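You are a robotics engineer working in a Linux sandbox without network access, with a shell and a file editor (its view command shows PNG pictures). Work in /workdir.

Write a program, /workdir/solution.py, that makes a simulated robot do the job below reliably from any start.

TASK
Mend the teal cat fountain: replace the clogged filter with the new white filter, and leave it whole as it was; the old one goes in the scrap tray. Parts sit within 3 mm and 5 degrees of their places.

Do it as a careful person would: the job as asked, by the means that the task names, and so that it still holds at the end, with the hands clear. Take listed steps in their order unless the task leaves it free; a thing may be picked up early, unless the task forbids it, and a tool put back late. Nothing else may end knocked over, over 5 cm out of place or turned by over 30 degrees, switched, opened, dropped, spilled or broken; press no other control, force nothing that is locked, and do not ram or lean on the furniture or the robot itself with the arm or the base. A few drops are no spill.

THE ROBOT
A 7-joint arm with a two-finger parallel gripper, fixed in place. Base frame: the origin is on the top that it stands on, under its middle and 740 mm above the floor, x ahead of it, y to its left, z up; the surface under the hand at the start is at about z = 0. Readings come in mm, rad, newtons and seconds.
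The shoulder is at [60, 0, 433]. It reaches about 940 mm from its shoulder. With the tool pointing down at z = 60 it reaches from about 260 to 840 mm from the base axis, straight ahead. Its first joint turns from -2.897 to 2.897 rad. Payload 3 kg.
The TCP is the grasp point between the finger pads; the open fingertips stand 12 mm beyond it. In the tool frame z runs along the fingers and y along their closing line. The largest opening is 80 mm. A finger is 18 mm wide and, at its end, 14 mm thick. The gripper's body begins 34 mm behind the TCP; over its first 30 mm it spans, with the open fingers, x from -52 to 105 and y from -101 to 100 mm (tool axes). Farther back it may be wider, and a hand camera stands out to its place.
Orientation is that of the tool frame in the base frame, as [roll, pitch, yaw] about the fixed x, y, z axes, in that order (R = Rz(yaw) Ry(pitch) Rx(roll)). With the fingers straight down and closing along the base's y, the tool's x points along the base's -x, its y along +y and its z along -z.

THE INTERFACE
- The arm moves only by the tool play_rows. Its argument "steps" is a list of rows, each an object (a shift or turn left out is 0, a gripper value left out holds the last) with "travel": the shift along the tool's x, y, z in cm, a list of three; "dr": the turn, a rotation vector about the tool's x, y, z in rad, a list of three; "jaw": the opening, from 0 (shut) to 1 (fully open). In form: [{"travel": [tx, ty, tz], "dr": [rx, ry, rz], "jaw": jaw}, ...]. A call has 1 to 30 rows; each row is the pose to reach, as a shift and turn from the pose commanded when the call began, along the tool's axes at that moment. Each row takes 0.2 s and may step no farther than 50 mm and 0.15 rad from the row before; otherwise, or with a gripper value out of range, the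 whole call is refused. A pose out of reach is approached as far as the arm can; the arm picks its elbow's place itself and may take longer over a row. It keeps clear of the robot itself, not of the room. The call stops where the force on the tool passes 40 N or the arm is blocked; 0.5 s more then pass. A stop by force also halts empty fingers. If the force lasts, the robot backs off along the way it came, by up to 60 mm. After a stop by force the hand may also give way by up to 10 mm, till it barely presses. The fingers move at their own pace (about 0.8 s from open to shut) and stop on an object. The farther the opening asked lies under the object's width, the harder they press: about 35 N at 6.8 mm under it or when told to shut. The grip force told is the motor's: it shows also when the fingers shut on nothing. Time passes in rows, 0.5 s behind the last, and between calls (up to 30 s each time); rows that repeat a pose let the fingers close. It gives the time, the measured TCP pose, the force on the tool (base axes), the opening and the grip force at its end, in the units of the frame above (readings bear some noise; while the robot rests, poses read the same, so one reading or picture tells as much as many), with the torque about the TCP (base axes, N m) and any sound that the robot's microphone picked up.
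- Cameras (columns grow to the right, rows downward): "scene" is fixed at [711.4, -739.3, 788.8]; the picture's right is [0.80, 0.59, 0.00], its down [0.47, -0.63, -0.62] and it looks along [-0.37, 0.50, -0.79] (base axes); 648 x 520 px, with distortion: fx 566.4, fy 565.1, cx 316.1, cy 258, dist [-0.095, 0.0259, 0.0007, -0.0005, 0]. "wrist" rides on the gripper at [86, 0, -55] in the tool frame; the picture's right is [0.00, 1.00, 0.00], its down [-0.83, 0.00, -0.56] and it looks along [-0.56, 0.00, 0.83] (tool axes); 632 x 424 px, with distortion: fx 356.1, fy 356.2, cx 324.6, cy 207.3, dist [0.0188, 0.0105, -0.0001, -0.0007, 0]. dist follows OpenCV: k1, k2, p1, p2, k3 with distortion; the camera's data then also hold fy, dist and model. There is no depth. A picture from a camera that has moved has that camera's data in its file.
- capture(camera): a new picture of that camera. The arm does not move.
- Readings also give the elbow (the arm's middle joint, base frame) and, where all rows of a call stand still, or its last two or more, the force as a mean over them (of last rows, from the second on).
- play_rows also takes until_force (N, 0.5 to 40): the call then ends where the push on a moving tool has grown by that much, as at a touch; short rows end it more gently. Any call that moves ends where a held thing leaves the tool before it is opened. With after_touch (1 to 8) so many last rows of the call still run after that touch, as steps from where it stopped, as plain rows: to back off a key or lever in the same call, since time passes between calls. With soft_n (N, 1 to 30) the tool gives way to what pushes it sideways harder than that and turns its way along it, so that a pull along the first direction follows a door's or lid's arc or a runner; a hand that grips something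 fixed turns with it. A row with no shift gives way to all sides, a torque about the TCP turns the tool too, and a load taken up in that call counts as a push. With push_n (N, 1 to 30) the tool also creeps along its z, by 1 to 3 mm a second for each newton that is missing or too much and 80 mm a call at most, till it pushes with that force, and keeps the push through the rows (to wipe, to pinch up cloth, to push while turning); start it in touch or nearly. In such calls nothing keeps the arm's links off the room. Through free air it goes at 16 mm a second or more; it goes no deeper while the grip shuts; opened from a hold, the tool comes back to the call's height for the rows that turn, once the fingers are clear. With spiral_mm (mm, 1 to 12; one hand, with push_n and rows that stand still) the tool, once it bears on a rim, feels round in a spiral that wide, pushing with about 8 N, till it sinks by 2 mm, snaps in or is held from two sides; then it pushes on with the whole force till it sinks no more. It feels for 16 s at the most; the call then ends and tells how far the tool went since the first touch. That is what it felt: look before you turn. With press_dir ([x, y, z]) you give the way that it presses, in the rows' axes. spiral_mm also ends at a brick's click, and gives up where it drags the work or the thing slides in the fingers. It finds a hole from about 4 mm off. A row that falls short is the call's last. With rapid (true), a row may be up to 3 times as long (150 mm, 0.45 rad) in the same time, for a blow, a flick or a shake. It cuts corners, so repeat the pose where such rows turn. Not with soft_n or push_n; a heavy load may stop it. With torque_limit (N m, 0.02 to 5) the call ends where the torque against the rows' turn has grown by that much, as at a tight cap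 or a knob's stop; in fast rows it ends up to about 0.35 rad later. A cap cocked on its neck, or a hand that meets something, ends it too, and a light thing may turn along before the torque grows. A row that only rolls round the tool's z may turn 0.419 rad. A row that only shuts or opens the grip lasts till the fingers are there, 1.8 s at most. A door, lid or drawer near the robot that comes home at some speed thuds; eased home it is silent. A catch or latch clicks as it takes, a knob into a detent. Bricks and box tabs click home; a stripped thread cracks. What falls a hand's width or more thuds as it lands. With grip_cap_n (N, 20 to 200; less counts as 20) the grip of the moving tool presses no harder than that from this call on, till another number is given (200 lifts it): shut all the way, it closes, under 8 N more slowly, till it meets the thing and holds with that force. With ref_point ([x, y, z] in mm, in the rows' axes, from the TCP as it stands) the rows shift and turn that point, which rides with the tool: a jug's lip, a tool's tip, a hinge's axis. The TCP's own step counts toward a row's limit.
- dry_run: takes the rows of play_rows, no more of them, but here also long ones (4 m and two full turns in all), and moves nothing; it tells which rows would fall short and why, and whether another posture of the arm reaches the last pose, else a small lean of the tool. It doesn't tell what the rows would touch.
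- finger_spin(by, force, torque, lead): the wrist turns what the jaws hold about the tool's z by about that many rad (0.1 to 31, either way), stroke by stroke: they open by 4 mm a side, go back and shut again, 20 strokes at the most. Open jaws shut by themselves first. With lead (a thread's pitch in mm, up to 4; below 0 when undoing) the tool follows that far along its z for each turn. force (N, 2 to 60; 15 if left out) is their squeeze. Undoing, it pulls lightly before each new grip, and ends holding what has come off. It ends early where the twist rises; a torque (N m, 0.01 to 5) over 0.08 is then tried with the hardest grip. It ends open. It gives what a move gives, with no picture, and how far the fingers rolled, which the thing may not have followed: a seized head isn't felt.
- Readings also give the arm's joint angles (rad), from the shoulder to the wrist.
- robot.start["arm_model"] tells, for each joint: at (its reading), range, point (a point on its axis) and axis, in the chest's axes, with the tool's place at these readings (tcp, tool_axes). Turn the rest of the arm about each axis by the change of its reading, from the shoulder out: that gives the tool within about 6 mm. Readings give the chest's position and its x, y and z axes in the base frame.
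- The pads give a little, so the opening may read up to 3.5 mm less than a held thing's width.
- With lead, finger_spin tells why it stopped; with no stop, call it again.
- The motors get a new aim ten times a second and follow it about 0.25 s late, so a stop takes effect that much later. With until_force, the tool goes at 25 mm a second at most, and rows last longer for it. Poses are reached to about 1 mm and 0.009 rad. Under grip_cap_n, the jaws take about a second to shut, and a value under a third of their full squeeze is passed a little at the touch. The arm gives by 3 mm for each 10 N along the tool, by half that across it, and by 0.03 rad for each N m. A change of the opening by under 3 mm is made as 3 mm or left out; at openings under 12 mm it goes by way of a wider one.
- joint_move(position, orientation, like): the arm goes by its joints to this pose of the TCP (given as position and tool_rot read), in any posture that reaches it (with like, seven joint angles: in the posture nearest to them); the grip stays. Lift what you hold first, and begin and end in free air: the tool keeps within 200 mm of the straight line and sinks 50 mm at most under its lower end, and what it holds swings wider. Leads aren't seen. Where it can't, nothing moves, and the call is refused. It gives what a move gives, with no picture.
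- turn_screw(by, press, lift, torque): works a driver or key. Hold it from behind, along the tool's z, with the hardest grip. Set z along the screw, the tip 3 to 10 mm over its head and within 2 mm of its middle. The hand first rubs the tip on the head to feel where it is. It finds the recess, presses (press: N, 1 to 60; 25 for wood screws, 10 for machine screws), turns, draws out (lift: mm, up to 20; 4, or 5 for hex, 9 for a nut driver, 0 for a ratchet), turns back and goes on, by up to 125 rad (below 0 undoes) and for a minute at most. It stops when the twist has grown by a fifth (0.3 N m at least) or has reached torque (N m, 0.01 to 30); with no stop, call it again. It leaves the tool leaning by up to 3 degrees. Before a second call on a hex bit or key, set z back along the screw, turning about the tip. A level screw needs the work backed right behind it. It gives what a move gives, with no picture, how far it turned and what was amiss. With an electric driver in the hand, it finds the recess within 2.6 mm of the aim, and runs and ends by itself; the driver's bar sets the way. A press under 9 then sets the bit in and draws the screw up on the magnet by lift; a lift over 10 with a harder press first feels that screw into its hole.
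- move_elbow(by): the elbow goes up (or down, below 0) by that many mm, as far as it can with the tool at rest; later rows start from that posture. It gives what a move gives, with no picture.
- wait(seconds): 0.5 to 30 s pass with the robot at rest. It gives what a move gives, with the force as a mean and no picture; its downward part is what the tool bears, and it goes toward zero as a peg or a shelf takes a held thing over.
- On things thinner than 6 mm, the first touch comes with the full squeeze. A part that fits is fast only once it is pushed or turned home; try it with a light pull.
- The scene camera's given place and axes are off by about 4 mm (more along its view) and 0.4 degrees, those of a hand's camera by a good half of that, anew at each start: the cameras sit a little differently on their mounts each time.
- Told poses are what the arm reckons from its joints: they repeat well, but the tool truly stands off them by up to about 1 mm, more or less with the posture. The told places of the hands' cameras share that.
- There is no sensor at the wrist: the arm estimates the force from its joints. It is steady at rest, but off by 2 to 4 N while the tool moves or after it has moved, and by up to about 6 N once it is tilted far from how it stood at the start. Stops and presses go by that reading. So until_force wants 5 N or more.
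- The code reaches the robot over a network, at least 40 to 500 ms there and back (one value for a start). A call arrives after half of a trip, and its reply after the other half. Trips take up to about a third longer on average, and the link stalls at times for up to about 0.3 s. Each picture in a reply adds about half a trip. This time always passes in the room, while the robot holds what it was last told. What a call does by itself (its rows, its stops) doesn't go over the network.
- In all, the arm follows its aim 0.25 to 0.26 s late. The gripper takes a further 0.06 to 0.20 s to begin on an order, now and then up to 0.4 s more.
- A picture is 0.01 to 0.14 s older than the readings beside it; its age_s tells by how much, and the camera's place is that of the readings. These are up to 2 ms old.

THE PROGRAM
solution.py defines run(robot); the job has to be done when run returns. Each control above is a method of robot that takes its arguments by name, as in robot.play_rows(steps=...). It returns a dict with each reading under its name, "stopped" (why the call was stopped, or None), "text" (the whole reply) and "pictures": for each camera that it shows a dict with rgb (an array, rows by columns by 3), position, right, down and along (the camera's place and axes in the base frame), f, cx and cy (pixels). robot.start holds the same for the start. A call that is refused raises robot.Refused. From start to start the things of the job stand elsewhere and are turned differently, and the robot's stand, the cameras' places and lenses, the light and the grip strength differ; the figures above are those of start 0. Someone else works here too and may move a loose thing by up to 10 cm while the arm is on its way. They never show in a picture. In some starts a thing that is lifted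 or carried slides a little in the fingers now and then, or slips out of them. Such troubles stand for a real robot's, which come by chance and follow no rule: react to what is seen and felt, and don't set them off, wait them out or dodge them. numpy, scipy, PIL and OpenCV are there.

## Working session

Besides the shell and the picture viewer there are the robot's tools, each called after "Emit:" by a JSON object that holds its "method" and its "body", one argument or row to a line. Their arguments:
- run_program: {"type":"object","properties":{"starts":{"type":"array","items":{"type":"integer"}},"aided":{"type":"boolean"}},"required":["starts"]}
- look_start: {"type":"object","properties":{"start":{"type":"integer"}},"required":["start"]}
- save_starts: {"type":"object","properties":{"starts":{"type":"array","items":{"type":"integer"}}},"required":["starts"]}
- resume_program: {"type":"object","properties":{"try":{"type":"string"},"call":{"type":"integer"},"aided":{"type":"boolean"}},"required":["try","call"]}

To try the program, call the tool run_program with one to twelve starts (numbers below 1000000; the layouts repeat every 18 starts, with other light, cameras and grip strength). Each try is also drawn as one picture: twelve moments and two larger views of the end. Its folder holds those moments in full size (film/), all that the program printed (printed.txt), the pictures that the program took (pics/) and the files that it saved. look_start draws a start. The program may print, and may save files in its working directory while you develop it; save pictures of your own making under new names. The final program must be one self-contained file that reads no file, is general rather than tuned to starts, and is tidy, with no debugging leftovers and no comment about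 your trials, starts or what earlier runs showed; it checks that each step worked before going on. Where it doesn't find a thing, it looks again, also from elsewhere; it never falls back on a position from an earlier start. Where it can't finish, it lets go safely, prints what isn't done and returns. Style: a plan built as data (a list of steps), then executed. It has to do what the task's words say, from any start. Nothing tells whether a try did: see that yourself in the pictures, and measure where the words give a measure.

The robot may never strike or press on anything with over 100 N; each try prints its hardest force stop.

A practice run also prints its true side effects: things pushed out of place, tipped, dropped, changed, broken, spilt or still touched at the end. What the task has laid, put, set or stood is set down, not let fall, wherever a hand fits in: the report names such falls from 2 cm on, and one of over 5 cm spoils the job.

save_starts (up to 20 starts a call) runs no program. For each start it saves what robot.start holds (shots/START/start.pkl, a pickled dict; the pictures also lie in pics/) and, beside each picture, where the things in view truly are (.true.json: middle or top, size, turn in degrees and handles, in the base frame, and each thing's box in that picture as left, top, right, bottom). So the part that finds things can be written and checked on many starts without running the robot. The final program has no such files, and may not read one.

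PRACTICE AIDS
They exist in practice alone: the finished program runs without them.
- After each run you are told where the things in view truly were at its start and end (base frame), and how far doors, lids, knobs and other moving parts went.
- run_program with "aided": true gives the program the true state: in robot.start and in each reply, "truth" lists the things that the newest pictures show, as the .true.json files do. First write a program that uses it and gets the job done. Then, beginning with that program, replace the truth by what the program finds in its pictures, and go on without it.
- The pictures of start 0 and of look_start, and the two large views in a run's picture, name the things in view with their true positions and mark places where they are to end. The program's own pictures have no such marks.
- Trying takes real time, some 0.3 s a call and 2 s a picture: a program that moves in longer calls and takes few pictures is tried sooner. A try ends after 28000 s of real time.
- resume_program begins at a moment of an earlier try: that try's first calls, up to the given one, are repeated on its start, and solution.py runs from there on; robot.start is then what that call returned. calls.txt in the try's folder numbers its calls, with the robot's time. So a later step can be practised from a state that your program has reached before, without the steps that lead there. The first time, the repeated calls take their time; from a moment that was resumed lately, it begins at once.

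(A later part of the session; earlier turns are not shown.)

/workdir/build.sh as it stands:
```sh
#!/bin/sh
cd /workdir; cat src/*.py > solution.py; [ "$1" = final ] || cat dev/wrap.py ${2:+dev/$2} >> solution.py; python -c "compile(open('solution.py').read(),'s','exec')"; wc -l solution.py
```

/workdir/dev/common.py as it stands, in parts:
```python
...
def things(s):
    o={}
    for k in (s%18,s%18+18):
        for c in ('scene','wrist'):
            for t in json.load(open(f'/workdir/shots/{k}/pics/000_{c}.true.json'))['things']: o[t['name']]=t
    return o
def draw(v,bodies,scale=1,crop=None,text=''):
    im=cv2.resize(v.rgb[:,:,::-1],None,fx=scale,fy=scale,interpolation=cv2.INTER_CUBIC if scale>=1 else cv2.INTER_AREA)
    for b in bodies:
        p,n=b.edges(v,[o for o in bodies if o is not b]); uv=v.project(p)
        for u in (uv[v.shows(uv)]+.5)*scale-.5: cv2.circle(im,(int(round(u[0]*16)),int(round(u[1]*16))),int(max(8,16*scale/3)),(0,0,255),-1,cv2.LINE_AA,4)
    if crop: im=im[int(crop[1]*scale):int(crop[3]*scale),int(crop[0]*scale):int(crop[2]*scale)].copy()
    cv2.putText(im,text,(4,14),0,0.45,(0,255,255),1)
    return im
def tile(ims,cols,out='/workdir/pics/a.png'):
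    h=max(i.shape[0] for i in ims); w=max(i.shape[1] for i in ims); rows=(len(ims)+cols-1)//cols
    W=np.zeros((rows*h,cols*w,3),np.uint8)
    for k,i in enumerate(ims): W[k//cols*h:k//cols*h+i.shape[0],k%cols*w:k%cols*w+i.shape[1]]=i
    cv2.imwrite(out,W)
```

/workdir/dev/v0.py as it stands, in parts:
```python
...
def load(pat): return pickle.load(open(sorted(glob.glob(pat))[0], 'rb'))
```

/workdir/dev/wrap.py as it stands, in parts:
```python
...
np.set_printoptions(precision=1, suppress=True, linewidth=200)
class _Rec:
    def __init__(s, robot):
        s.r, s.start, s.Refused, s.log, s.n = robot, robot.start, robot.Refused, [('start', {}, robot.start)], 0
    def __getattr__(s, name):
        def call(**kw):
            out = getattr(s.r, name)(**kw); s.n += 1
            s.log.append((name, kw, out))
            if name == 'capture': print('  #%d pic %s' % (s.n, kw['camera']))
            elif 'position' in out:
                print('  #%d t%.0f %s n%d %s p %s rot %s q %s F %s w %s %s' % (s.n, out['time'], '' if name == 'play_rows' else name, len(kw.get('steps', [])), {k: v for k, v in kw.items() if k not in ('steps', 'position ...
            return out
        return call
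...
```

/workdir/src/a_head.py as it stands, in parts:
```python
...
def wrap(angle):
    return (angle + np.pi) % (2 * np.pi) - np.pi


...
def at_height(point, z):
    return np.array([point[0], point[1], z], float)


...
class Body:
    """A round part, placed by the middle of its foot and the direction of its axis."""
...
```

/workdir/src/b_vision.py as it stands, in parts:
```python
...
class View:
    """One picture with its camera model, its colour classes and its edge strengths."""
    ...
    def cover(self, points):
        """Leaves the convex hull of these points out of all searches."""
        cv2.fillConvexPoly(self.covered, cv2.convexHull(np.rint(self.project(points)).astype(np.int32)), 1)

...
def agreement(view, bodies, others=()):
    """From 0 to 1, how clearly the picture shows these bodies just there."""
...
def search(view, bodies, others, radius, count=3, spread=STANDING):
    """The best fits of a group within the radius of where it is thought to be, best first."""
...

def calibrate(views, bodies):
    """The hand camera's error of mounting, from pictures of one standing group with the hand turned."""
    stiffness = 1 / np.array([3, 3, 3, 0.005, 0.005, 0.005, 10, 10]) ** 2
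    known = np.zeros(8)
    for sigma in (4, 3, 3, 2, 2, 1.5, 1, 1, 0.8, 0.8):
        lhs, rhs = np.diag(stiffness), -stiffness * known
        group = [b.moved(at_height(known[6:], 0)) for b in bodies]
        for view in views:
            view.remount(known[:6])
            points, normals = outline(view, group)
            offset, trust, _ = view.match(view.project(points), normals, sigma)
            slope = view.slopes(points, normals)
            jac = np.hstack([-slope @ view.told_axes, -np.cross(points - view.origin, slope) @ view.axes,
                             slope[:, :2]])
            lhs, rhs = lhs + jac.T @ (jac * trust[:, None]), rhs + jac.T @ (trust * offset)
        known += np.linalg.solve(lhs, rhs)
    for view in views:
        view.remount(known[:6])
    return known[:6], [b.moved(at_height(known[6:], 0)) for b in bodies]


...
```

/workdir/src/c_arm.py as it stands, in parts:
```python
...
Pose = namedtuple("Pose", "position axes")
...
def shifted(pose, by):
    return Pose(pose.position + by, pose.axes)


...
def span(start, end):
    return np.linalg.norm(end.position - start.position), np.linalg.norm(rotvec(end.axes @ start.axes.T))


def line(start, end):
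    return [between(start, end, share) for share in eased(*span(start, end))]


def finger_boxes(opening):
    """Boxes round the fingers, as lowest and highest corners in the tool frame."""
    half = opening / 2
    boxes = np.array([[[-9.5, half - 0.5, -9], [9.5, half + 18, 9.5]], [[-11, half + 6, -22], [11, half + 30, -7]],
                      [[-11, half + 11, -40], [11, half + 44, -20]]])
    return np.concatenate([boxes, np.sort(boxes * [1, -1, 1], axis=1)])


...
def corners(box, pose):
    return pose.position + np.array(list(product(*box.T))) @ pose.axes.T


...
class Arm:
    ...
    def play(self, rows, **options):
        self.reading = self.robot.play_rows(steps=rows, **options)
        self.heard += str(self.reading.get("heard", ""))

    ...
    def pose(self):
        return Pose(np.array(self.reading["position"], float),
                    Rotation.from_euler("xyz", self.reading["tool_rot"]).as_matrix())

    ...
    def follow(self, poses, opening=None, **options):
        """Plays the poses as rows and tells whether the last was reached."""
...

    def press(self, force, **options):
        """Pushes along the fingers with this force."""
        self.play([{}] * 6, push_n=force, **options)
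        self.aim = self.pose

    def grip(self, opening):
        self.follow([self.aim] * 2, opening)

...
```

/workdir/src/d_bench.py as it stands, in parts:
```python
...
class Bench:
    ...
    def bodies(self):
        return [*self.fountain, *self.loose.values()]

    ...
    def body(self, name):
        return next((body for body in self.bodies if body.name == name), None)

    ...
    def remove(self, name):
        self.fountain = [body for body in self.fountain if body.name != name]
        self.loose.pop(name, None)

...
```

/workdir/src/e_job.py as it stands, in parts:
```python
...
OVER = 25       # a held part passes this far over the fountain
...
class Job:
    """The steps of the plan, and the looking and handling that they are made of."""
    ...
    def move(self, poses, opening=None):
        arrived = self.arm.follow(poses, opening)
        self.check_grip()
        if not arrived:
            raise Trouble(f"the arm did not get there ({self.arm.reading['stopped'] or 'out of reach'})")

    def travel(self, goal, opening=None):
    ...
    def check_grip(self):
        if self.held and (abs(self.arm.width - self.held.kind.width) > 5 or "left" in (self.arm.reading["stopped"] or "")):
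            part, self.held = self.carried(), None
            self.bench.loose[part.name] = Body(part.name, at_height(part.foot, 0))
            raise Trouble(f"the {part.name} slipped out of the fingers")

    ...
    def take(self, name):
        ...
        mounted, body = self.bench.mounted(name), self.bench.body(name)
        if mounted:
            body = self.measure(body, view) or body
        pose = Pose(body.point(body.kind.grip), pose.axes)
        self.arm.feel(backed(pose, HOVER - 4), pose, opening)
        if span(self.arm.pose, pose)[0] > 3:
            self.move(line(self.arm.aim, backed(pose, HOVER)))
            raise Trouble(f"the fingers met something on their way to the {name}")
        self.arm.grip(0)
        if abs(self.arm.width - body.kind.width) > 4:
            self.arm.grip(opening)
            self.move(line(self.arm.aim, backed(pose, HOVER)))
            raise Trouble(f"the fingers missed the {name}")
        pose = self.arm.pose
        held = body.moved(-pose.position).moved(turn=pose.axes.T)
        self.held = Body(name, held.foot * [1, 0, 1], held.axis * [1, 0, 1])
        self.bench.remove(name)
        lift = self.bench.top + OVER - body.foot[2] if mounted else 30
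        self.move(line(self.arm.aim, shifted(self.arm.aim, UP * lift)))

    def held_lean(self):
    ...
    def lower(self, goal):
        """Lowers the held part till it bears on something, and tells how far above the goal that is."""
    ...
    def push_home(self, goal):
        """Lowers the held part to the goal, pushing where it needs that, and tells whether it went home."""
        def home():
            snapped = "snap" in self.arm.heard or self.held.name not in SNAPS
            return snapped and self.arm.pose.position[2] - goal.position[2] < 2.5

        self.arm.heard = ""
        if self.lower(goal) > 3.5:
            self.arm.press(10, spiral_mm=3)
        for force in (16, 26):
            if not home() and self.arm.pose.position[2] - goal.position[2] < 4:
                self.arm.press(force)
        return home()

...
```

```bash
cd /workdir; cat solution.py | tail -40; for s in 7 6; do echo == $s; grep -n "heard\|stopped in row.*left" runs/011_start$s/printed.txt | cut -c1-260; done; grep -n "heard" runs/010_start5/printed.txt | cut -c1-260; ls runs/011_start7/pics | head -50
```

```text
import numpy as np
def run(robot):
    print(list(robot.start))
    def go(tag, rows, **k):
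        r = robot.play_rows(steps=rows, **k)
        print(tag, r['time'], r['position'], r['tool_rot'], r['ft_force'], r['ft_torque'], r['width'], r.get('heard'), r['stopped']); return r
    for k in range(5):
        go('up', [dict(travel=[0, 0, -0.15])] * 3)
    r = robot.wait(seconds=1); print(r['text'])
    go('down', [dict(travel=[0, 0, 0.75])] * 3)
    r = go('jerk', [dict(travel=[0, 0, -1.5])] * 2)
    if r.get('heard'): return
    go('down', [dict(travel=[0, 0, 0.5 * k]) for k in (1, 2, 3, 3)])
    r = go('pull+twist', [dict(travel=[0, 0, -0.3]), dict(travel=[0, 0, -0.3], dr=[0, 0, 0.1]), dict(travel=[0, 0, -0.3], dr=[0, 0, 0]), dict(travel=[0, 0, -0.3], dr=[0, 0, -0.1]), dict(travel=[0, 0, -0.3])])
    if r.get('heard'): return
    for a in (0.02, 0.04, 0.07):
        r = go('rock%g' % a, [dict(dr=[a, 0, 0])] * 2 + [dict(dr=[-a, 0, 0])] * 2 + [{}])
        if r.get('heard'): return
== 7
28:  #15 t37  n3  p [203.7, 649.4, 147.3] rot [3.14, 0.0, -1.79] q [ 1.2  0.8  0.2  1.7 -0.2  0.7  0.1] F [ 0.6  0.5 -1.2] w 30.7  {'heard': 'pop'}
62:  #37 t78  n3  p [203.7, 650.1, 128.7] rot [3.14, -0.0, -1.79] q [ 1.2  0.8  0.2  1.7 -0.2  0.7  0.1] F [ 1.5 -0.5 -0.5] w 13.2  {'heard': 'pop'}
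79:  #48 t100  n4  p [203.5, 649.6, 117.1] rot [3.14, -0.0, -1.79] q [ 1.1  0.8  0.2  1.7 -0.3  0.6  0.2] F [ 2.3 -0.3 -2. ] w 56.6  {'heard': 'pop'}
137:  #87 t187  n6 {'push_n': 26} p [203.6, 649.1, 36.0] rot [3.14, -0.0, -1.79] q [ 1.3  1.   0.1  1.6 -0.2  0.5  0.1] F [ -2.  -10.9  25.3] w 56.6  {'heard': 'snap'}
== 6
21:  #13 t31  n3  p [284.6, 324.8, 147.1] rot [3.14, 0.0, -2.18] q [ 1.   0.3 -0.1  2.7  0.1  0.2 -0.1] F [ 0.6  0.3 -2.9] w 31.3  {'heard': 'pop'}
55:  #35 t73  n3  p [284.3, 324.3, 129.5] rot [3.14, -0.0, -2.18] q [ 1.   0.3 -0.   2.7  0.1  0.1 -0.1] F [ 0.7  0.2 -1.1] w 13.0  {'heard': 'pop'}
57:  #36 t76  n17  p [482.8, 458.2, 129.9] rot [3.14, -0.01, -2.18] q [ 0.9  0.7 -0.1  1.9  0.1  0.6 -0.2] F [ 0.1 -0.4 -1.3] w 0.0 stopped in row 9: the held thing left the tool; the commanded pose is now the measured one 
24:  #14 t27  n3  p [423.6, 129.0, 147.6] rot [3.14, 0.0, -2.8] q [ 0.2  0.2  0.1  2.7 -0.1  0.2  0.1] F [-1.7 -0.1 -1.7] w 30.9  {"joints allow a turn about the tool's z of": [2.967, -4.538], 'heard': 'pop'}
58:  #36 t66  n3  p [422.9, 128.3, 129.7] rot [3.14, 0.0, -2.8] q [ 0.2  0.3  0.1  2.7 -0.1  0.1  0.1] F [-2.6  0.7 -1.8] w 13.2  {"joints allow a turn about the tool's z of": [2.967, -4.538], 'heard': 'pop'}
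75:  #47 t85  n4  p [422.6, 129.0, 116.3] rot [3.14, 0.0, -2.8] q [ 0.4  0.4 -0.   2.7  0.   0.1 -0. ] F [-1.9  1.6 -1.1] w 55.8  {"joints allow a turn about the tool's z of": [2.967, -4.538], 'heard': 'pop'}
135:  #89 t174  n19 {'until_force': 6} p [423.0, 128.9, 36.2] rot [-3.14, 0.0, -2.54] q [ 0.3  0.7 -0.1  2.6 -0.3 -0.1 -0. ] F [-4.   0.5 -0.6] w 55.8 stopped in row 19: touch {"joints allow a turn about the tool's z of": [3.316, -4.538], 'heard': 'snap', 'sto
151:  #100 t194  n11 {'until_force': 6} p [422.3, 128.4, 89.3] rot [-3.14, -0.0, -2.81] q [ 0.2  0.5  0.   2.7 -0.4  0.   0.3] F [-4.7 -0.3 -2.8] w 13.2 stopped in row 11: touch {"joints allow a turn about the tool's z of": [2.967, -4.538], 'heard': 'snap', 's
183:  #122 t234  n10 {'until_force': 6} p [422.3, 128.3, 110.1] rot [3.14, 0.0, -2.8] q [ 0.2  0.4  0.1  2.7 -0.3  0.1  0.3] F [-3.4  0.2 -0.8] w 30.9 stopped in row 10: touch {"joints allow a turn about the tool's z of": [2.967, -4.538], 'heard': 'snap', 'sto
000_scene.json
000_scene.png
000_wrist.json
000_wrist.png
004_wrist.json
004_wrist.png
006_wrist.json
006_wrist.png
009_wrist.json
009_wrist.png
012_wrist.json
012_wrist.png
013_scene.json
013_scene.png
015_wrist.json
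015_wrist.png
022_wrist.json
022_wrist.png
027_wrist.json
027_wrist.png
029_wrist.json
029_wrist.png
036_wrist.json
036_wrist.png
041_wrist.json
041_wrist.png
043_wrist.json
043_wrist.png
050_wrist.json
050_wrist.png
055_wrist.json
055_wrist.png
057_wrist.json
057_wrist.png
065_wrist.json
065_wrist.png
070_wrist.json
070_wrist.png
072_wrist.json
072_wrist.png
079_wrist.json
079_wrist.png
084_wrist.json
084_wrist.png
086_wrist.json
086_wrist.png
094_wrist.json
094_wrist.png
099_wrist.json
099_wrist.png
```

```bash
cd /workdir; cat > dev/x1.py <<'EOF'
import numpy as np
def run(robot):
    def go(tag, rows, **k):
        r = robot.play_rows(steps=rows, **k)
        print(tag, r['time'], r['position'], r['tool_rot'], r['ft_force'], r['ft_torque'], r['width'], r.get('heard'), r['stopped']); return r
    T=lambda z,x=0,y=0,**k: dict(travel=[x/10,y/10,z/10],**k)
    # rock with the basin on the table
    for a in (0.02, 0.04):
        r = go('rockx%g' % a, [dict(dr=[a, 0, 0])] * 2 + [dict(dr=[-a, 0, 0])] * 2 + [{}]*2, ref_point=[0,0,35])
        if r.get('heard'): break
    else:
      for tag, rows, k in [
        ('twist', [dict(dr=[0,0,0.15]), dict(dr=[0,0,-0.0]), dict(dr=[0,0,-0.15]), {}, {}], {}),
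        ('side', [T(0,0,2), T(0,0,2), T(0,0,-2), T(0,0,-2), {}, {}], {}),
        ('jerk40', [T(-40), T(-40)], {}), ('down', [T(20), T(32), T(37), T(40), T(40)], {}),
        ('jerk50', [T(-49), T(-49)], {}), ('down', [T(25), T(40), T(46), T(49), T(49)], {}),
        ('rapid50', [T(-49), T(-49)], dict(rapid=True)), ('down', [T(25), T(40), T(46), T(49), T(49)], {}),
        ('rapid80', [T(-80), T(-80)], dict(rapid=True)), ('down', [T(25), T(55), T(70), T(77), T(80), T(80)], {}),
        ]:
        r = go(tag, rows, **k)
        if r.get('heard'): break
    go('end', [T(-20), T(-20)])
EOF
cp dev/x1.py solution.py
```

```text
(no output)
```

Emit:
{"method": "resume_program", "body": {
  "try": "011_start0",
  "call": 33,
  "aided": true
}}

```text
start 0: the program ran to its end; ended at 81 s after 12 calls; force stops 0; side effects: cf riser is still touched; picture: runs/013_start0/film.png
truly, at the start (base frame, mm): cat fountain basin middle [299.0, -180.0, 32.0], turned -76.0 degrees; white filter middle [458.0, -277.0, 16.0], turned -38.0 degrees; drinking dish middle [299.0, -180.0, 85.0], turned -76.0 degrees; pump cover middle [299.0, -180.0, 27.0], turned -76.0 degrees; fountain spout middle [299.0, -180.0, 109.0], turned -76.0 degrees; scrap top [623.0, -351.0, 4.0], turned 102.0 degrees; scrap tray middle [623.0, -351.0, 11.0], turned 102.0 degrees
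truly, at the end (base frame, mm): cat fountain basin middle [296.0, -177.0, 32.0], turned -77.0 degrees; white filter middle [458.0, -277.0, 16.0], turned -38.0 degrees; drinking dish middle [347.0, -414.0, 10.0], turned -105.0 degrees; pump cover middle [296.0, -177.0, 27.0], turned -77.0 degrees; riser pipe middle [298.0, -179.0, 177.0], turned -81.0 degrees; fountain spout middle [185.0, -378.0, 12.0], turned -76.0 degrees; scrap top [623.0, -351.0, 4.0], turned 102.0 degrees; leaflet middle [508.0, 45.0, 133.0], turned -35.0 degrees; scrap tray middle [623.0, -351.0, 11.0], turned 102.0 degrees
rockx0.02 64.7 [299.0, -179.7, 89.1] [3.136, -0.003, 2.501] [-0.7, 1.5, 2.1] [-0.17, -0.17, 0.12] 12.9 None None
rockx0.04 66.5 [298.9, -179.7, 88.9] [3.14, 0.0, 2.499] [0.0, 0.6, -0.3] [-0.09, -0.02, 0.09] 12.9 None None
twist 68.1 [298.9, -179.7, 88.9] [-3.14, 0.002, 2.496] [0.0, -0.2, 1.2] [-0.25, 0.02, 0.24] 12.9 None None
side 70.0 [298.9, -179.8, 88.9] [-3.142, 0.002, 2.496] [-0.1, 2.2, 0.9] [-0.23, -0.01, 0.22] 12.9 None None
jerk40 71.7 [298.6, -180.5, 129.3] [-3.142, 0.0, 2.496] [-0.8, 1.3, -12.8] [-0.21, 0.03, 0.02] 12.9 None None
down 74.0 [298.7, -179.3, 89.0] [-3.142, 0.002, 2.496] [-1.2, 2.7, -11.4] [-0.3, -0.21, 0.13] 12.9 None None
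jerk50 75.1 [299.0, -179.3, 139.0] [-3.14, 0.0, 2.494] [-0.6, 3.1, -13.4] [-0.26, -0.1, 0.06] 12.9 None None
down 76.7 [299.0, -179.5, 89.5] [3.141, 0.002, 2.496] [-1.9, 1.2, -12.2] [-0.35, -0.13, 0.09] 12.9 None None
rapid50 77.7 [298.7, -179.0, 138.4] [-3.14, 0.0, 2.494] [0.4, 2.9, -14.8] [-0.32, -0.03, 0.0] 12.9 None None
down 79.3 [298.7, -179.5, 89.5] [3.14, -0.004, 2.496] [-0.1, 2.0, -14.2] [-0.28, -0.06, 0.06] 12.9 None None
rapid80 80.3 [299.2, -179.8, 169.4] [3.14, -0.002, 2.496] [-1.9, 1.9, 0.6] [-0.29, -0.16, 0.11] 12.9 pop None
end 81.3 [298.5, -179.8, 188.6] [3.14, -0.004, 2.496] [-0.2, 3.4, -0.7] [-0.35, -0.01, 0.03] 12.9 None None
```

```bash
cd /workdir; cut -c1-230 runs/011_start1/printed.txt | head -50; cat dev/t5.py; cat dev/t2.py | head -12; cat runs/011_start1/pics/004_wrist.json
```

```text
    find_leaflet [158.  551.    0.8] 1.1s
  #1 t2  n3  p [97.1, 438.7, 320.1] rot [3.14, 0.0, 3.14] q [ 1.3 -0.2  0.1  2.6  0.   0.7  1.5] F [-3.4  0.  -1. ] w 79.9  
    search r800 basin [327.2 558.2  -0.1] tilt 0.0 col 0.62 [0.6, 0.17, 0.16] 2.4s
  #2 t9  n18  p [327.4, 558.0, 184.4] rot [3.14, 0.0, 3.14] q [ 1.1  0.6 -0.   1.9  0.   0.6  1.1] F [-1.2 -2.6 -0.6] w 79.9  
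  #3 pic wrist
    search r20 basin [322.  564.5  -1.8] tilt 0.0 col 0.11 [0.83, 0.75, 0.54] 0.4s
  #4 t11  n4  p [327.3, 558.0, 184.7] rot [-3.14, 0.0, -2.91] q [ 1.1  0.6  0.   1.9 -0.   0.6  0.9] F [-0.6 -0.2 -0.6] w 79.9  
  #5 pic wrist
  #6 t16  n22  p [327.5, 557.6, 184.8] rot [3.14, -0.0, -1.1] q [ 0.8  0.6  0.4  1.9 -0.4  0.7 -0.7] F [-0.4 -0.2  1. ] w 79.9  
  #7 pic wrist
    calibrate [-0.9  0.3 -2. ] [-0.1  0.7  0.5] 0.5s
survey (): the pictures of the fountain do not agree
    find_leaflet [158.  551.    0.8] 0.9s
  #8 t20  n6  p [327.2, 557.9, 320.4] rot [3.14, -0.0, -1.11] q [ 0.7  0.4  0.5  1.9 -0.2  0.9 -0.8] F [-1.2 -2.2  0.4] w 79.9  
    search r800 basin [327.2 558.2  -0.1] tilt 0.0 col 0.62 [0.6, 0.16, 0.13] 1.7s
  #9 t26  n22  p [326.8, 557.6, 319.5] rot [3.14, 0.0, -3.13] q [ 0.9  0.3  0.2  1.9 -0.1  0.9  1.2] F [ 0.  -2.4  1. ] w 79.9  
  #10 t29  n8  p [327.0, 557.9, 185.3] rot [3.14, 0.0, -3.14] q [ 1.   0.6  0.1  2.  -0.1  0.6  1.2] F [-2.4 -2.1  0. ] w 79.9  
  #11 pic wrist
    search r20 basin [321.9 564.3  -1.7] tilt 0.0 col 0.11 [0.83, 0.54, 0.54] 0.4s
  #12 t31  n4  p [326.9, 558.1, 185.4] rot [3.14, 0.0, -2.91] q [ 0.9  0.6  0.2  1.9 -0.2  0.6  1. ] F [-1.9 -2.   1.5] w 79.9  
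  #13 pic wrist
  #14 t36  n22  p [327.6, 558.0, 184.9] rot [-3.14, -0.0, -1.1] q [ 0.6  0.6  0.5  1.9 -0.5  0.7 -0.6] F [-3.3 -0.1 -1.3] w 79.9  
  #15 pic wrist
    calibrate [-0.7  0.2 -2. ] [-0.4  0.2  0.7] 0.5s
survey (): the pictures of the fountain do not agree
    find_leaflet [158.  551.    0.8] 0.9s
  #16 t39  n6  p [327.1, 557.7, 319.8] rot [3.14, -0.0, -1.11] q [ 0.5  0.4  0.7  1.9 -0.3  0.9 -0.7] F [-2.7 -1.9 -1.2] w 79.9  
    search r800 basin [327.2 558.2  -0.1] tilt 0.0 col 0.62 [0.6, 0.16, 0.13] 2.0s
  #17 t46  n22  p [327.4, 558.1, 319.6] rot [3.14, 0.0, -3.13] q [ 0.8  0.4  0.3  1.9 -0.1  0.9  1.2] F [-0.7 -1.2  0. ] w 79.9  
  #18 t49  n8  p [327.3, 558.3, 184.5] rot [3.14, 0.0, 3.14] q [ 0.9  0.6  0.3  1.9 -0.3  0.6  1.3] F [-0.9 -0.9  3.4] w 79.9  
  #19 pic wrist
    search r20 basin [322.1 564.5  -1.7] tilt 0.0 col 0.11 [0.83, 0.77, 0.54] 0.4s
  #20 t51  n4  p [327.3, 558.2, 184.4] rot [3.14, 0.0, -2.91] q [ 0.8  0.6  0.3  1.9 -0.3  0.6  1.1] F [ 0.2 -1.6  1.7] w 79.9  
  #21 pic wrist
  #22 t56  n22  p [327.6, 558.5, 184.7] rot [-3.14, -0.0, -1.11] q [ 0.5  0.7  0.6  1.9 -0.6  0.7 -0.5] F [-1.9  0.4  1.6] w 79.9  
  #23 pic wrist
    calibrate [-0.8  0.3 -2. ] [-0.1  0.2  0.6] 0.5s
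survey (): the pictures of the fountain do not agree
gave up
from common import *
def V(s): return View(pickle.load(open(f'shots/{s}/start.pkl','rb'))['pictures']['scene'])
for obs in ([(10,212,237),(16,249,190),(3,388,247),(21,409,222),(12,272,192)],[(10,34,233),(16,129,163),(12,133,238)],[(10,244,160),(16,314,128),(3,541,265),(21,590,262)]):
    vs=[(V(s),np.array([u,v])) for s,u,v in obs]
    r=least_squares(lambda p:np.concatenate([v.project(p)-uv for v,uv in vs]),[100,100,100.]); print(r.x,r.fun)
from common import *
def fingers(v,tcp,R,w):
    for s in (-1,1):
        h=w/2
        for box in ([(x,s*(h+y),z) for x in (-9.5,9.5) for y,z in ((-0.5,9.5),(16,9.5),(-0.5,-9),(20,-9))],
                    [(x,s*(h+y),z) for x in (-11,11) for y,z in ((6,-7),(20,-7),(15,-40),(44,-40))]):
            v.cover(tcp+np.array(box)@R.T)
D={}
for f in sorted(glob.glob('runs/008_start5/*.pkl')):
    d=pickle.load(open(f,'rb')); D[d['name']]=d
def V(n,m=np.zeros(6)):
    d=D[n]; v=View(d,m); fingers(v,d['tcp'],d['R'],d['width']); v.d=d; return v
{"position": [241.8, 558.0, 238.8], "right": [-0.0003, 1.0, 0.0001], "down": [0.827, 0.0002, 0.5622], "along": [0.5622, 0.0002, -0.827], "f": 356.1, "cx": 324.6, "cy": 207.3, "fy": 356.2, "dist": [0.0188, 0.0105, -0.0001, -0.0007, 0], "model": "radial", "age_s": 0.107}
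```

```bash
cd /workdir; cat >> dev/common.py <<'EOF'

def pic(run, n):
    f=glob.glob(f'/workdir/runs/{run}/pics/{n:03d}_*.png')[0]
    d=json.load(open(f[:-4]+'.json')); d['rgb']=cv2.imread(f)[:,:,::-1]; return d
def tool_pose(d):
    cam=np.array([d['right'],d['down'],d['along']]).T
    C=np.array([[0,1,0],[-0.8270,0,-0.5622],[-0.5622,0,0.8270]]).T
    R=Rotation.from_matrix(cam@C.T).as_matrix()
    return Pose(np.array(d['position'])-R@[86,0,-55],R)
def wview(run,n,width=80,mount=np.zeros(6)):
    d=pic(run,n); v=View(d,mount); v.pose=tool_pose(d)
    for box in finger_boxes(width): v.cover(corners(box,v.pose))
    return v
EOF
cat > dev/t6.py <<'EOF'
from common import *
vs=[wview('011_start1',n) for n in (4,6,9)]
G=[Body(n,[322,564.5,KINDS[n].seat]) for n in WHOLE]
for v in vs:
    f=search(v,G,[],15); print([(x.bodies[0].foot,round(x.score,2)) for x in f])
m,B=calibrate(vs,G); print(m*[1,1,1,57,57,57],B[0].foot,[agreement(v,B) for v in vs])
print(things(1)['cat fountain basin'])
tile([draw(v,B) for v in vs],2)
EOF
PYTHONPATH=$PYTHONPATH:dev python dev/t6.py
```

```text
[(array([322.  , 564.47,  -1.78]), 0.84), (array([320.9 , 564.58,  -0.89]), 0.57), (array([320.83, 565.4 ,   0.09]), 0.52)]
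[(array([321.62, 564.98,  -1.55]), 0.8), (array([321.23, 564.95,  -1.23]), 0.72), (array([319.73, 565.77,   0.71]), 0.44)]
[(array([316.41, 565.83,  -1.62]), 0.75), (array([316.35, 564.34,  -0.07]), 0.47), (array([317.88, 564.9 ,  -0.22]), 0.44)]
[-1.06 -0.34 -2.28 -0.02  0.08  0.05] [320.44 563.8    0.  ] [0.8268869825781507, 0.7897828562580695, 0.2715398688825334]
{'name': 'cat fountain basin', 'centre': [319.0, 564.0, 32.0], 'size': [184.0, 184.0, 63.0], 'yaw': 38.0, 'tilt': 0, 'foot_top_z': [0.0, 63.0], 'box': [374, 190, 540, 328]}
```

```bash
cd /workdir; python - <<'EOF'
import re
p='src/b_vision.py'; s=open(p).read()
old=s[s.index('def calibrate('):s.index('        lhs, rhs = np.diag(stiffness), -stiffness * known')]
new='''def calibrate(views, bodies):
    """The hand camera's error of mounting, from pictures of one standing group with the hand turned."""
    stiffness = 1 / np.array([3, 3, 3, 0.005, 0.005, 0.005, 10, 10]) ** 2
    known = np.zeros(8)
    lhs, rhs = np.diag(stiffness), np.zeros(8)
    for view in views:
        for fit in search(view, bodies, [], 16, 4, (5, 5, 3, 1e-4, 1e-4, 1e-4))[:1]:
            jac = np.hstack([-view.told_axes, np.zeros((3, 3)), np.eye(3)[:, :2]])
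            lhs, rhs = lhs + 10 * jac.T @ jac, rhs + 10 * jac.T @ (fit.bodies[0].foot - bodies[0].foot)
    known += np.linalg.solve(lhs, rhs)
    for sigma in (2, 2, 1.5, 1, 1, 0.8, 0.8):
'''
s=s.replace(old,new); open(p,'w').write(s)

p='src/c_arm.py'; s=open(p).read()
old=s[s.index('    def press('):s.index('    def grip(')]
new='''    def press(self, depth):
        """Pushes down by aiming that much deeper for a moment."""
        here = Pose(at_height(self.aim.position, self.pose.position[2]), self.aim.axes)
        self.follow([shifted(here, -UP * depth)] * 3 + [here] * 2)

'''
s=s.replace(old,new); open(p,'w').write(s)

p='src/e_job.py'; s=open(p).read()
s=s.replace('''        if self.lower(goal) > 3.5:
            self.arm.press(10, spiral_mm=3)
        for force in (16, 26):
            if not home() and self.arm.pose.position[2] - goal.position[2] < 4:
                self.arm.press(force)
''','''        self.lower(goal)
        for depth in (5, 7, 9):
            if not home() and self.arm.pose.position[2] - goal.position[2] < 4:
                self.arm.press(depth)
''')
s=s.replace('''        self.arm.grip(0)
        if abs(self.arm.width - body''','''        self.arm.heard = ""
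        self.arm.grip(0)
        if abs(self.arm.width - body''')
s=s.replace('''        self.bench.remove(name)
        lift = self.bench.top + OVER - body.foot[2] if mounted else 30
        self.move(line(self.arm.aim, shifted(self.arm.aim, UP * lift)))
''','''        if mounted and name in SNAPS:
            self.pull_off()
        self.bench.remove(name)
        lift = self.bench.top + OVER - body.foot[2] if mounted else 30
        top = Pose(at_height(self.arm.aim.position, max(self.arm.aim.position[2], pose.position[2] + lift)), self.arm.aim.axes)
        self.move(line(self.arm.aim, top))
''')
s=s.replace('''        arrived = self.arm.follow(poses, opening)
        self.check_grip()
''','''        arrived = self.arm.follow(poses, opening)
        if not arrived and not self.arm.reading["stopped"] and span(self.arm.pose, poses[-1])[0] < 20:
            arrived = self.arm.follow(line(self.arm.aim, poses[-1]))
        self.check_grip()
''')
open(p,'w').write(s)

p='dev/wrap.py'; s=open(p).read()
s=s.replace("s.log.append((name, kw, out))","s.log.append((name, kw, _slim(out)))").replace("[('start', {}, robot.start)]","[('start', {}, _slim(robot.start))]")
s=s.replace("class _Rec:","""def _slim(o):
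    o = dict(o)
    if 'pictures' in o: o['pictures'] = {c: {k: v for k, v in p.items() if k != 'rgb'} for c, p in o['pictures'].items()}
    return o
class _Rec:""")
open(p,'w').write(s)
EOF
cat > dev/x2.py <<'EOF'

def _pull_off(self):
    arm = self.arm; base = arm.aim; z0 = arm.pose.position[2]; f0 = arm.reading['ft_force'][2]
    name = self.held.name
    if 'pop' in arm.heard: print('POP', name, 'at grip'); return
    last = 0
    for k in range(1, 12):
        arm.play([dict(travel=[0, 0, -0.08])] * 3)
        if 'pop' in arm.heard:
            print('POP', name, 'slow step', k, 'force before %.1f' % last); arm.aim = Pose(arm.pose.position, base.axes); return
        last = f0 - arm.reading['ft_force'][2]
        if arm.pose.position[2] - z0 > 1.8: break
    print('POP', name, 'NOT slow; weight %.1f' % last)
    arm.play([dict(travel=[0, 0, 0.08 * k])] * 3)
    arm.aim = base
    for tag, press, up, rapid in (('j40', 0, 40, False), ('p+j40', 5, 40, False), ('p+r60', 5, 60, True), ('r80', 0, 80, True), ('p+r80', 5, 80, True), ('p+r110', 5, 110, True), ('p+r140', 5, 140, True)):
        arm.follow([shifted(base, -UP * press)] * (2 * bool(press)) + [shifted(base, UP * up)] * 2, **(dict(rapid=True) if rapid else {}))
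        if 'pop' in arm.heard: print('POP', name, tag); return
        arm.follow(line(arm.aim, shifted(base, UP * 6)) + [shifted(base, UP * 3), base, shifted(base, -UP * 2), shifted(base, -UP * 2), base])
    print('POP', name, 'NEVER'); raise RuntimeError
Job.pull_off = _pull_off
EOF
PYTHONPATH=$PYTHONPATH:dev python dev/t6.py; ./build.sh dev x2.py
```

```text
[(array([322.  , 564.47,  -1.78]), 0.84), (array([320.9 , 564.58,  -0.89]), 0.57), (array([320.83, 565.4 ,   0.09]), 0.52)]
[(array([321.62, 564.98,  -1.55]), 0.8), (array([321.23, 564.95,  -1.23]), 0.72), (array([319.73, 565.77,   0.71]), 0.44)]
[(array([316.41, 565.83,  -1.62]), 0.75), (array([316.35, 564.34,  -0.07]), 0.47), (array([317.88, 564.9 ,  -0.22]), 0.44)]
[-1.24 -1.72 -3.23 -0.    0.06  0.08] [318.75 563.4    0.  ] [0.8262055036319409, 0.7929562159312967, 0.7523071840908818]
{'name': 'cat fountain basin', 'centre': [319.0, 564.0, 32.0], 'size': [184.0, 184.0, 63.0], 'yaw': 38.0, 'tilt': 0, 'foot_top_z': [0.0, 63.0], 'box': [374, 190, 540, 328]}
1208 solution.py
```

Emit:
{"method": "run_program", "body": {
  "starts": [0,1,2,3,4,8,9,10,11,12,13,14],
  "aided": true
}}

```text
start 0: the program ran to its end; ended at 104 s after 54 calls; force stops 0; side effects: cf riser is still touched; picture: runs/014_start0/film.png
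truly, at the start (base frame, mm): cat fountain basin middle [299.0, -180.0, 32.0], turned -76.0 degrees; white filter middle [458.0, -277.0, 16.0], turned -38.0 degrees; drinking dish middle [299.0, -180.0, 85.0], turned -76.0 degrees; pump cover middle [299.0, -180.0, 27.0], turned -76.0 degrees; fountain spout middle [299.0, -180.0, 109.0], turned -76.0 degrees; scrap top [623.0, -351.0, 4.0], turned 102.0 degrees; scrap tray middle [623.0, -351.0, 11.0], turned 102.0 degrees
truly, at the end (base frame, mm): cat fountain basin middle [299.0, -179.0, 32.0], turned -82.0 degrees; white filter middle [458.0, -277.0, 16.0], turned -38.0 degrees; drinking dish middle [348.0, -414.0, 10.0], turned -105.0 degrees; pump cover middle [299.0, -179.0, 27.0], turned -82.0 degrees; riser pipe middle [299.0, -179.0, 77.0], turned -82.0 degrees; fountain spout middle [186.0, -378.0, 12.0], turned -75.0 degrees; scrap top [623.0, -351.0, 4.0], turned 102.0 degrees; leaflet middle [508.0, 45.0, 133.0], turned -35.0 degrees; scrap tray middle [623.0, -351.0, 11.0], turned 102.0 degrees
 -5.2] w 12.9  
  #41 t75  n2  p [299.6, -179.7, 129.1] rot [-3.14, -0.0, 2.5] q [-0.6  0.2  0.   3.   0.1 -0.  -0.1] F [ -0.9   1.9 -12.6] w 12.9  
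  #42 t77  n8  p [299.4, -180.1, 89.4] rot [-3.14, -0.0, 2.5] q [-0.7  0.4  0.1  2.9  0.1 -0.2 -0.1] F [ -1.3   2.9 -12.3] w 12.9  
  #43 t78  n4  p [299.4, -178.9, 128.9] rot [-3.14, -0.0, 2.5] q [-0.6  0.2  0.   3.   0.1 -0.  -0.1] F [ -1.6   3.  -11.3] w 12.9  
  #44 t81  n8  p [299.6, -179.5, 89.5] rot [-3.14, -0.0, 2.5] q [-0.7  0.4  0.1  2.9  0.1 -0.2 -0.1] F [ -1.6   2.7 -11.8] w 12.9  
  #45 t82  n4 {'rapid': True} p [299.9, -179.3, 149.5] rot [3.14, 0.0, 2.49] q [-0.6  0.1 -0.   3.   0.1  0.  -0.1] F [ -1.2   0.2 -13.4] w 12.9  
  #46 t84  n8  p [299.8, -179.5, 89.3] rot [3.14, 0.0, 2.5] q [-0.7  0.4  0.1  2.9  0.2 -0.2 -0.1] F [ 0.5  1.4 -9.4] w 12.9  
  #47 t85  n2 {'rapid': True} p [299.0, -179.4, 169.4] rot [3.14, 0.0, 2.5] q [-0.5  0.  -0.1  3.   0.   0.1 -0. ] F [  0.7   1.8 -15.8] w 12.9  
  #48 t88  n9  p [300.2, -179.8, 89.5] rot [3.14, 0.0, 2.5] q [-0.7  0.4  0.1  2.9  0.2 -0.2 -0.2] F [ 0.1  3.9 -9.3] w 12.9  
  #49 t89  n4 {'rapid': True} p [299.2, -179.4, 168.9] rot [3.14, 0.0, 2.5] q [-0.5  0.  -0.1  3.   0.   0.1 -0. ] F [ -0.6   1.9 -12.7] w 12.9  
  #50 t92  n9  p [299.5, -179.7, 89.6] rot [3.14, 0.0, 2.5] q [-0.7  0.4  0.1  2.9  0.2 -0.2 -0.2] F [-4.1  5.6  6.7] w 12.9  
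  #51 t93  n4 {'rapid': True} p [299.4, -179.2, 198.2] rot [-3.14, -0.0, 2.5] q [-0.5 -0.1 -0.2  3.  -0.1  0.3  0.1] F [  0.3   1.6 -13.2] w 12.9  
  #52 t97  n10  p [299.9, -179.9, 89.6] rot [-3.14, -0.0, 2.5] q [-0.8  0.4  0.3  2.9  0.8 -0.2 -0.6] F [-2.7  8.3  8.1] w 12.9  
  #53 t100  n4 {'rapid': True} p [298.4, -179.0, 229.1] rot [-3.14, -0.0, 2.5] q [-0.2 -0.3 -0.6  3.  -0.5  0.4  0.3] F [ -0.3   1.4 -13.8] w 12.9  
  #54 t104  n11  p [299.2, -179.0, 89.9] rot [-3.14, -0.0, 2.49] q [-0.8  0.5  0.4  2.8  1.3 -0.2 -1.1] F [  1.    2.1 -12.2] w 12.9  
POP riser pipe NEVER
Traceback (most recent call last):
  File "solution.py", line 1184, in run
    try: _run(rec)
         ~~~~^^^^^
  File "solution.py", line 1139, in run
    step.action(job, *step.parts)
    ~~~~~~~~~~~^^^^^^^^^^^^^^^^^^
  File "solution.py", line 1054, in set_aside
    self.take(name)
    ~~~~~~~~~^^^^^^
  File "solution.py", line 944, in take
    self.pull_off()
    ~~~~~~~~~~~~~^^
  File "solution.py", line 1207, in _pull_off
    print('POP', name, 'NEVER'); raise RuntimeError
                                 ^^^^^^^^^^^^^^^^^^
RuntimeError

start 1: the program ran to its end; ended at 280 s after 154 calls; force stops 0; side effects: cf spout is still touched; picture: runs/014_start1/film.png
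truly, at the start (base frame, mm): cat fountain basin middle [319.0, 564.0, 32.0], turned 38.0 degrees; white filter middle [563.0, 569.0, 16.0], turned 119.0 degrees; drinking dish middle [319.0, 564.0, 85.0], turned 38.0 degrees; pump cover middle [319.0, 564.0, 27.0], turned 38.0 degrees; fountain spout middle [319.0, 564.0, 109.0], turned 38.0 degrees; scrap top [434.0, 712.0, 4.0], turned 40.0 degrees; leaflet middle [76.0, 626.0, 133.0], turned 45.0 degrees
truly, at the end (base frame, mm): cat fountain basin middle [319.0, 564.0, 32.0], turned 38.0 degrees; drinking dish middle [319.0, 564.0, 85.0], turned 36.0 degrees; pump cover middle [319.0, 564.0, 27.0], turned 37.0 degrees; riser pipe middle [319.0, 564.0, 78.0], turned 39.0 degrees; fountain spout middle [319.0, 564.0, 146.0], turned 35.0 degrees; clogged filter middle [421.0, 693.0, 20.0], turned -157.0 degrees; scrap top [434.0, 712.0, 4.0], turned 40.0 degrees; scrap tray middle [434.0, 712.0, 11.0], turned 40.0 degrees; leaflet middle [76.0, 626.0, 133.0], turned 45.0 degrees
.2  0.5] F [-1.  -1.8  1.4] w 44.6  
  #139 t259  n3  p [237.3, 391.4, 63.6] rot [3.14, 0.12, -2.01] q [ 1.1  0.6 -0.1  2.5 -0.6 -0.1  0.5] F [-0.9 -0.5 -1.1] w 44.6  
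  #140 pic wrist
    search r20 spout [240.1 397.1   0.3] tilt 0.0 col 1.00 [0.78, 0.78, 0.78, 0.78, 0.78] 0.2s
  #141 t261  n3  p [240.2, 397.3, 64.6] rot [3.14, 0.0, -2.0] q [ 1.   0.6  0.1  2.5 -0.5  0.1  0.4] F [-1.4  0.2 -0.6] w 54.7  
  #142 pic wrist
    search r20 spout [239.8 396.6   0.3] tilt 0.0 col 1.00 [0.83, 0.83, 0.83, 0.83, 0.83] 0.2s
  #143 t264  n11 {'until_force': 6.0} p [239.7, 397.0, 14.1] rot [3.14, 0.0, -2.0] q [ 1.   0.8 -0.   2.4 -0.6 -0.   0.5] F [-0.4 -2.3  0.6] w 54.7  
  #144 t265  n2  p [239.4, 396.7, 13.8] rot [3.14, 0.0, -2.0] q [ 1.   0.8 -0.   2.4 -0.6 -0.   0.5] F [-0.6 -2.4  0.1] w 30.6  
  #145 t267  n3  p [240.1, 396.3, 43.5] rot [3.14, 0.0, -2.0] q [ 1.   0.7  0.   2.4 -0.6  0.   0.4] F [-0.9 -1.7 -1.1] w 30.6  
  #146 t270  n13  p [319.8, 563.6, 147.2] rot [3.14, 0.0, -2.0] q [ 0.8  0.7  0.3  1.9 -0.4  0.6  0.2] F [-2.1 -0.8  0.8] w 30.6  
  #147 pic wrist
    measure_held HELD spout [ 0.4 -0.5 12.8] lean 1.6 agree 0.68 0.0s
    search r20 basin [319.3 563.2   0.2] tilt 0.0 col 0.24 [0.67, 0.32, 0.32] 0.4s
  #148 t273  n10 {'until_force': 6} p [318.8, 563.4, 120.3] rot [3.14, 0.03, -2.01] q [ 0.8  0.7  0.3  1.9 -0.4  0.5  0.3] F [-3.  -2.9  0.3] w 30.6 stopped in row 9: touch 
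  #149 t274  n5 {'until_force': 9} p [318.9, 563.4, 120.2] rot [3.14, 0.03, -2.01] q [ 0.8  0.7  0.3  1.9 -0.4  0.5  0.3] F [-3.1 -2.3  0.1] w 30.6 stopped in row 3: touch 
    lower short 10.4 0.0s
  #150 t275  n2  p [318.5, 563.0, 146.6] rot [3.14, 0.03, -2.01] q [ 0.8  0.7  0.3  1.9 -0.4  0.6  0.2] F [-2.3 -1.2  0.2] w 30.6  
fit ('spout',): the spout did not go home
  #151 pic wrist
    measure_held HELD spout [ 0.2 -0.3 13.1] lean 1.9 agree 0.63 0.0s
    search r20 basin [319.2 563.4   0. ] tilt 0.0 col 0.24 [0.65, 0.3, 0.3] 0.4s
  #152 t278  n10 {'until_force': 6} p [318.9, 563.7, 119.8] rot [3.14, 0.03, -2.01] q [ 0.8  0.7  0.3  1.9 -0.4  0.5  0.3] F [-1.  -0.1  0.1] w 30.6 stopped in row 9: touch 
  #153 t279  n4 {'until_force': 9} p [318.8, 563.7, 119.4] rot [3.14, 0.03, -2.01] q [ 0.8  0.7  0.3  1.9 -0.4  0.5  0.3] F [-1.7  0.4 -1.4] w 30.6 stopped in row 3: touch 
    lower short 9.3 0.0s
  #154 t280  n2  p [319.1, 563.4, 147.2] rot [-3.14, 0.03, -2.01] q [ 0.8  0.7  0.3  1.9 -0.4  0.5  0.2] F [-1.4 -0.8 -1.4] w 30.6  
fit ('spout',): the spout did not go home
gave up

start 2: the program ran to its end; ended at 318 s after 117 calls; force stops 0; side effects: none; picture: runs/014_start2/film.png
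truly, at the start (base frame, mm): cat fountain basin middle [274.0, 327.0, 32.0], turned 65.0 degrees; white filter middle [426.0, 481.0, 16.0], turned -31.0 degrees; drinking dish middle [275.0, 327.0, 85.0], turned 65.0 degrees; pump cover middle [274.0, 327.0, 27.0], turned 65.0 degrees; fountain spout middle [274.0, 327.0, 109.0], turned 65.0 degrees; scrap top [331.0, 603.0, 4.0], turned 111.0 degrees
truly, at the end (base frame, mm): cat fountain basin middle [275.0, 327.0, 32.0], turned 65.0 degrees; white filter middle [426.0, 481.0, 16.0], turned -31.0 degrees; drinking dish middle [508.0, 341.0, 10.0], turned 95.0 degrees; pump cover middle [275.0, 327.0, 27.0], turned 65.0 degrees; riser pipe middle [-30.0, 377.0, 31.0], turned 95.0 degrees; fountain spout middle [404.0, 197.0, 12.0], turned 125.0 degrees; scrap top [331.0, 603.0, 4.0], turned 111.0 degrees; scrap tray middle [331.0, 603.0, 11.0], turned 111.0 degrees; leaflet middle [130.0, 705.0, 133.0], turned 50.0 degrees
3.14, 0.0, -2.16] q [ 0.  -0.1  1.   2.8  0.3  0.5 -0.2] F [-0.7 -0.4  0.2] w 80.1  
  #101 pic wrist
    search r250 basin [276.5 325.1  -1.6] tilt 0.0 col 0.72 [0.57, 0.13, 0.1] 1.9s
set_aside ('pump cover',): the pump cover does not stay put
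  #102 t277  n9  p [276.0, 324.9, 86.3] rot [-3.14, 0.0, -2.15] q [ 0.6  0.5  0.2  2.6 -1.   0.1  0.8] F [-0.9 -1.1  3. ] w 80.1  
  #103 pic wrist
    search r20 basin [275.1 324.   -0.2] tilt 0.0 col 0.76 [0.29, 0.28, 0.24] 0.4s
    search r130 basin [274.  323.5   0. ] tilt 0.0 col 0.77 [0.28, 0.17, 0.14] 2.2s
  #104 t283  n9  p [277.0, 325.4, 239.7] rot [3.14, 0.0, -2.16] q [ 0.  -0.1  1.   2.8  0.3  0.5 -0.2] F [-0.4 -1.   1.4] w 80.1  
  #105 pic wrist
    search r250 basin [276.8 325.3  -1.8] tilt 0.0 col 0.72 [0.58, 0.12, 0.11] 1.9s
  #106 t288  n9  p [276.1, 325.3, 86.1] rot [-3.14, 0.0, -2.15] q [ 0.5  0.5  0.3  2.6 -1.1  0.1  0.8] F [-0.6 -0.1  2. ] w 80.1  
  #107 pic wrist
    search r20 basin [275.1 323.9  -0.2] tilt 0.0 col 0.76 [0.29, 0.27, 0.26] 0.3s
    search r130 basin [275.1 323.9  -0.2] tilt 0.0 col 0.76 [0.29, 0.16, 0.14] 1.9s
  #108 t294  n9  p [277.4, 324.6, 240.5] rot [-3.14, 0.0, -2.16] q [ 0.  -0.1  1.   2.8  0.3  0.5 -0.2] F [-0.8 -0.6 -0.5] w 80.1  
  #109 pic wrist
    search r250 basin [276.7 325.1  -1.6] tilt 0.0 col 0.72 [0.58, 0.13, 0.11] 1.7s
  #110 t300  n9  p [276.5, 325.1, 85.7] rot [3.14, -0.0, -2.15] q [ 0.5  0.5  0.2  2.6 -1.   0.1  0.8] F [-0.8 -0.5  2.4] w 80.1  
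  #111 pic wrist
    search r20 basin [274.1 323.5   0. ] tilt 0.0 col 0.77 [0.28, 0.24, 0.23] 0.4s
    search r130 basin [274.1 323.5   0. ] tilt 0.0 col 0.77 [0.28, 0.16, 0.14] 2.2s
  #112 t306  n9  p [277.1, 324.6, 239.6] rot [3.14, -0.0, -2.16] q [-0.  -0.1  1.1  2.7  0.3  0.5 -0.2] F [-1.4 -0.9 -0.4] w 80.1  
  #113 pic wrist
    search r250 basin [276.6 325.2  -1.7] tilt 0.0 col 0.72 [0.56, 0.13, 0.1] 1.4s
  #114 t311  n9  p [276.5, 325.3, 86.2] rot [3.14, 0.0, -2.15] q [ 0.5  0.5  0.2  2.6 -1.   0.1  0.8] F [-0.7 -1.1  1.4] w 80.1  
  #115 pic wrist
    search r20 basin [274.8 323.8  -0.1] tilt 0.0 col 0.77 [0.28, 0.24, 0.23] 0.3s
    search r130 basin [273.3 323.5   0.1] tilt 0.0 col 0.77 [0.23, 0.17, 0.13] 1.7s
  #116 t317  n9  p [277.0, 325.2, 240.2] rot [3.14, 0.0, -2.16] q [-0.  -0.1  1.   2.7  0.3  0.5 -0.2] F [ 0.5 -0.3  0.4] w 80.1  
  #117 pic wrist
    search r250 basin [276.8 325.4  -1.7] tilt 0.0 col 0.72 [0.58, 0.13, 0.1] 1.4s
set_aside ('pump cover',): the pump cover does not stay put
gave up

start 3: the program ran to its end; ended at 411 s after 180 calls; force stops 1, the hardest at 40 N; side effects: cf spout is still touched; picture: runs/014_start3/film.png
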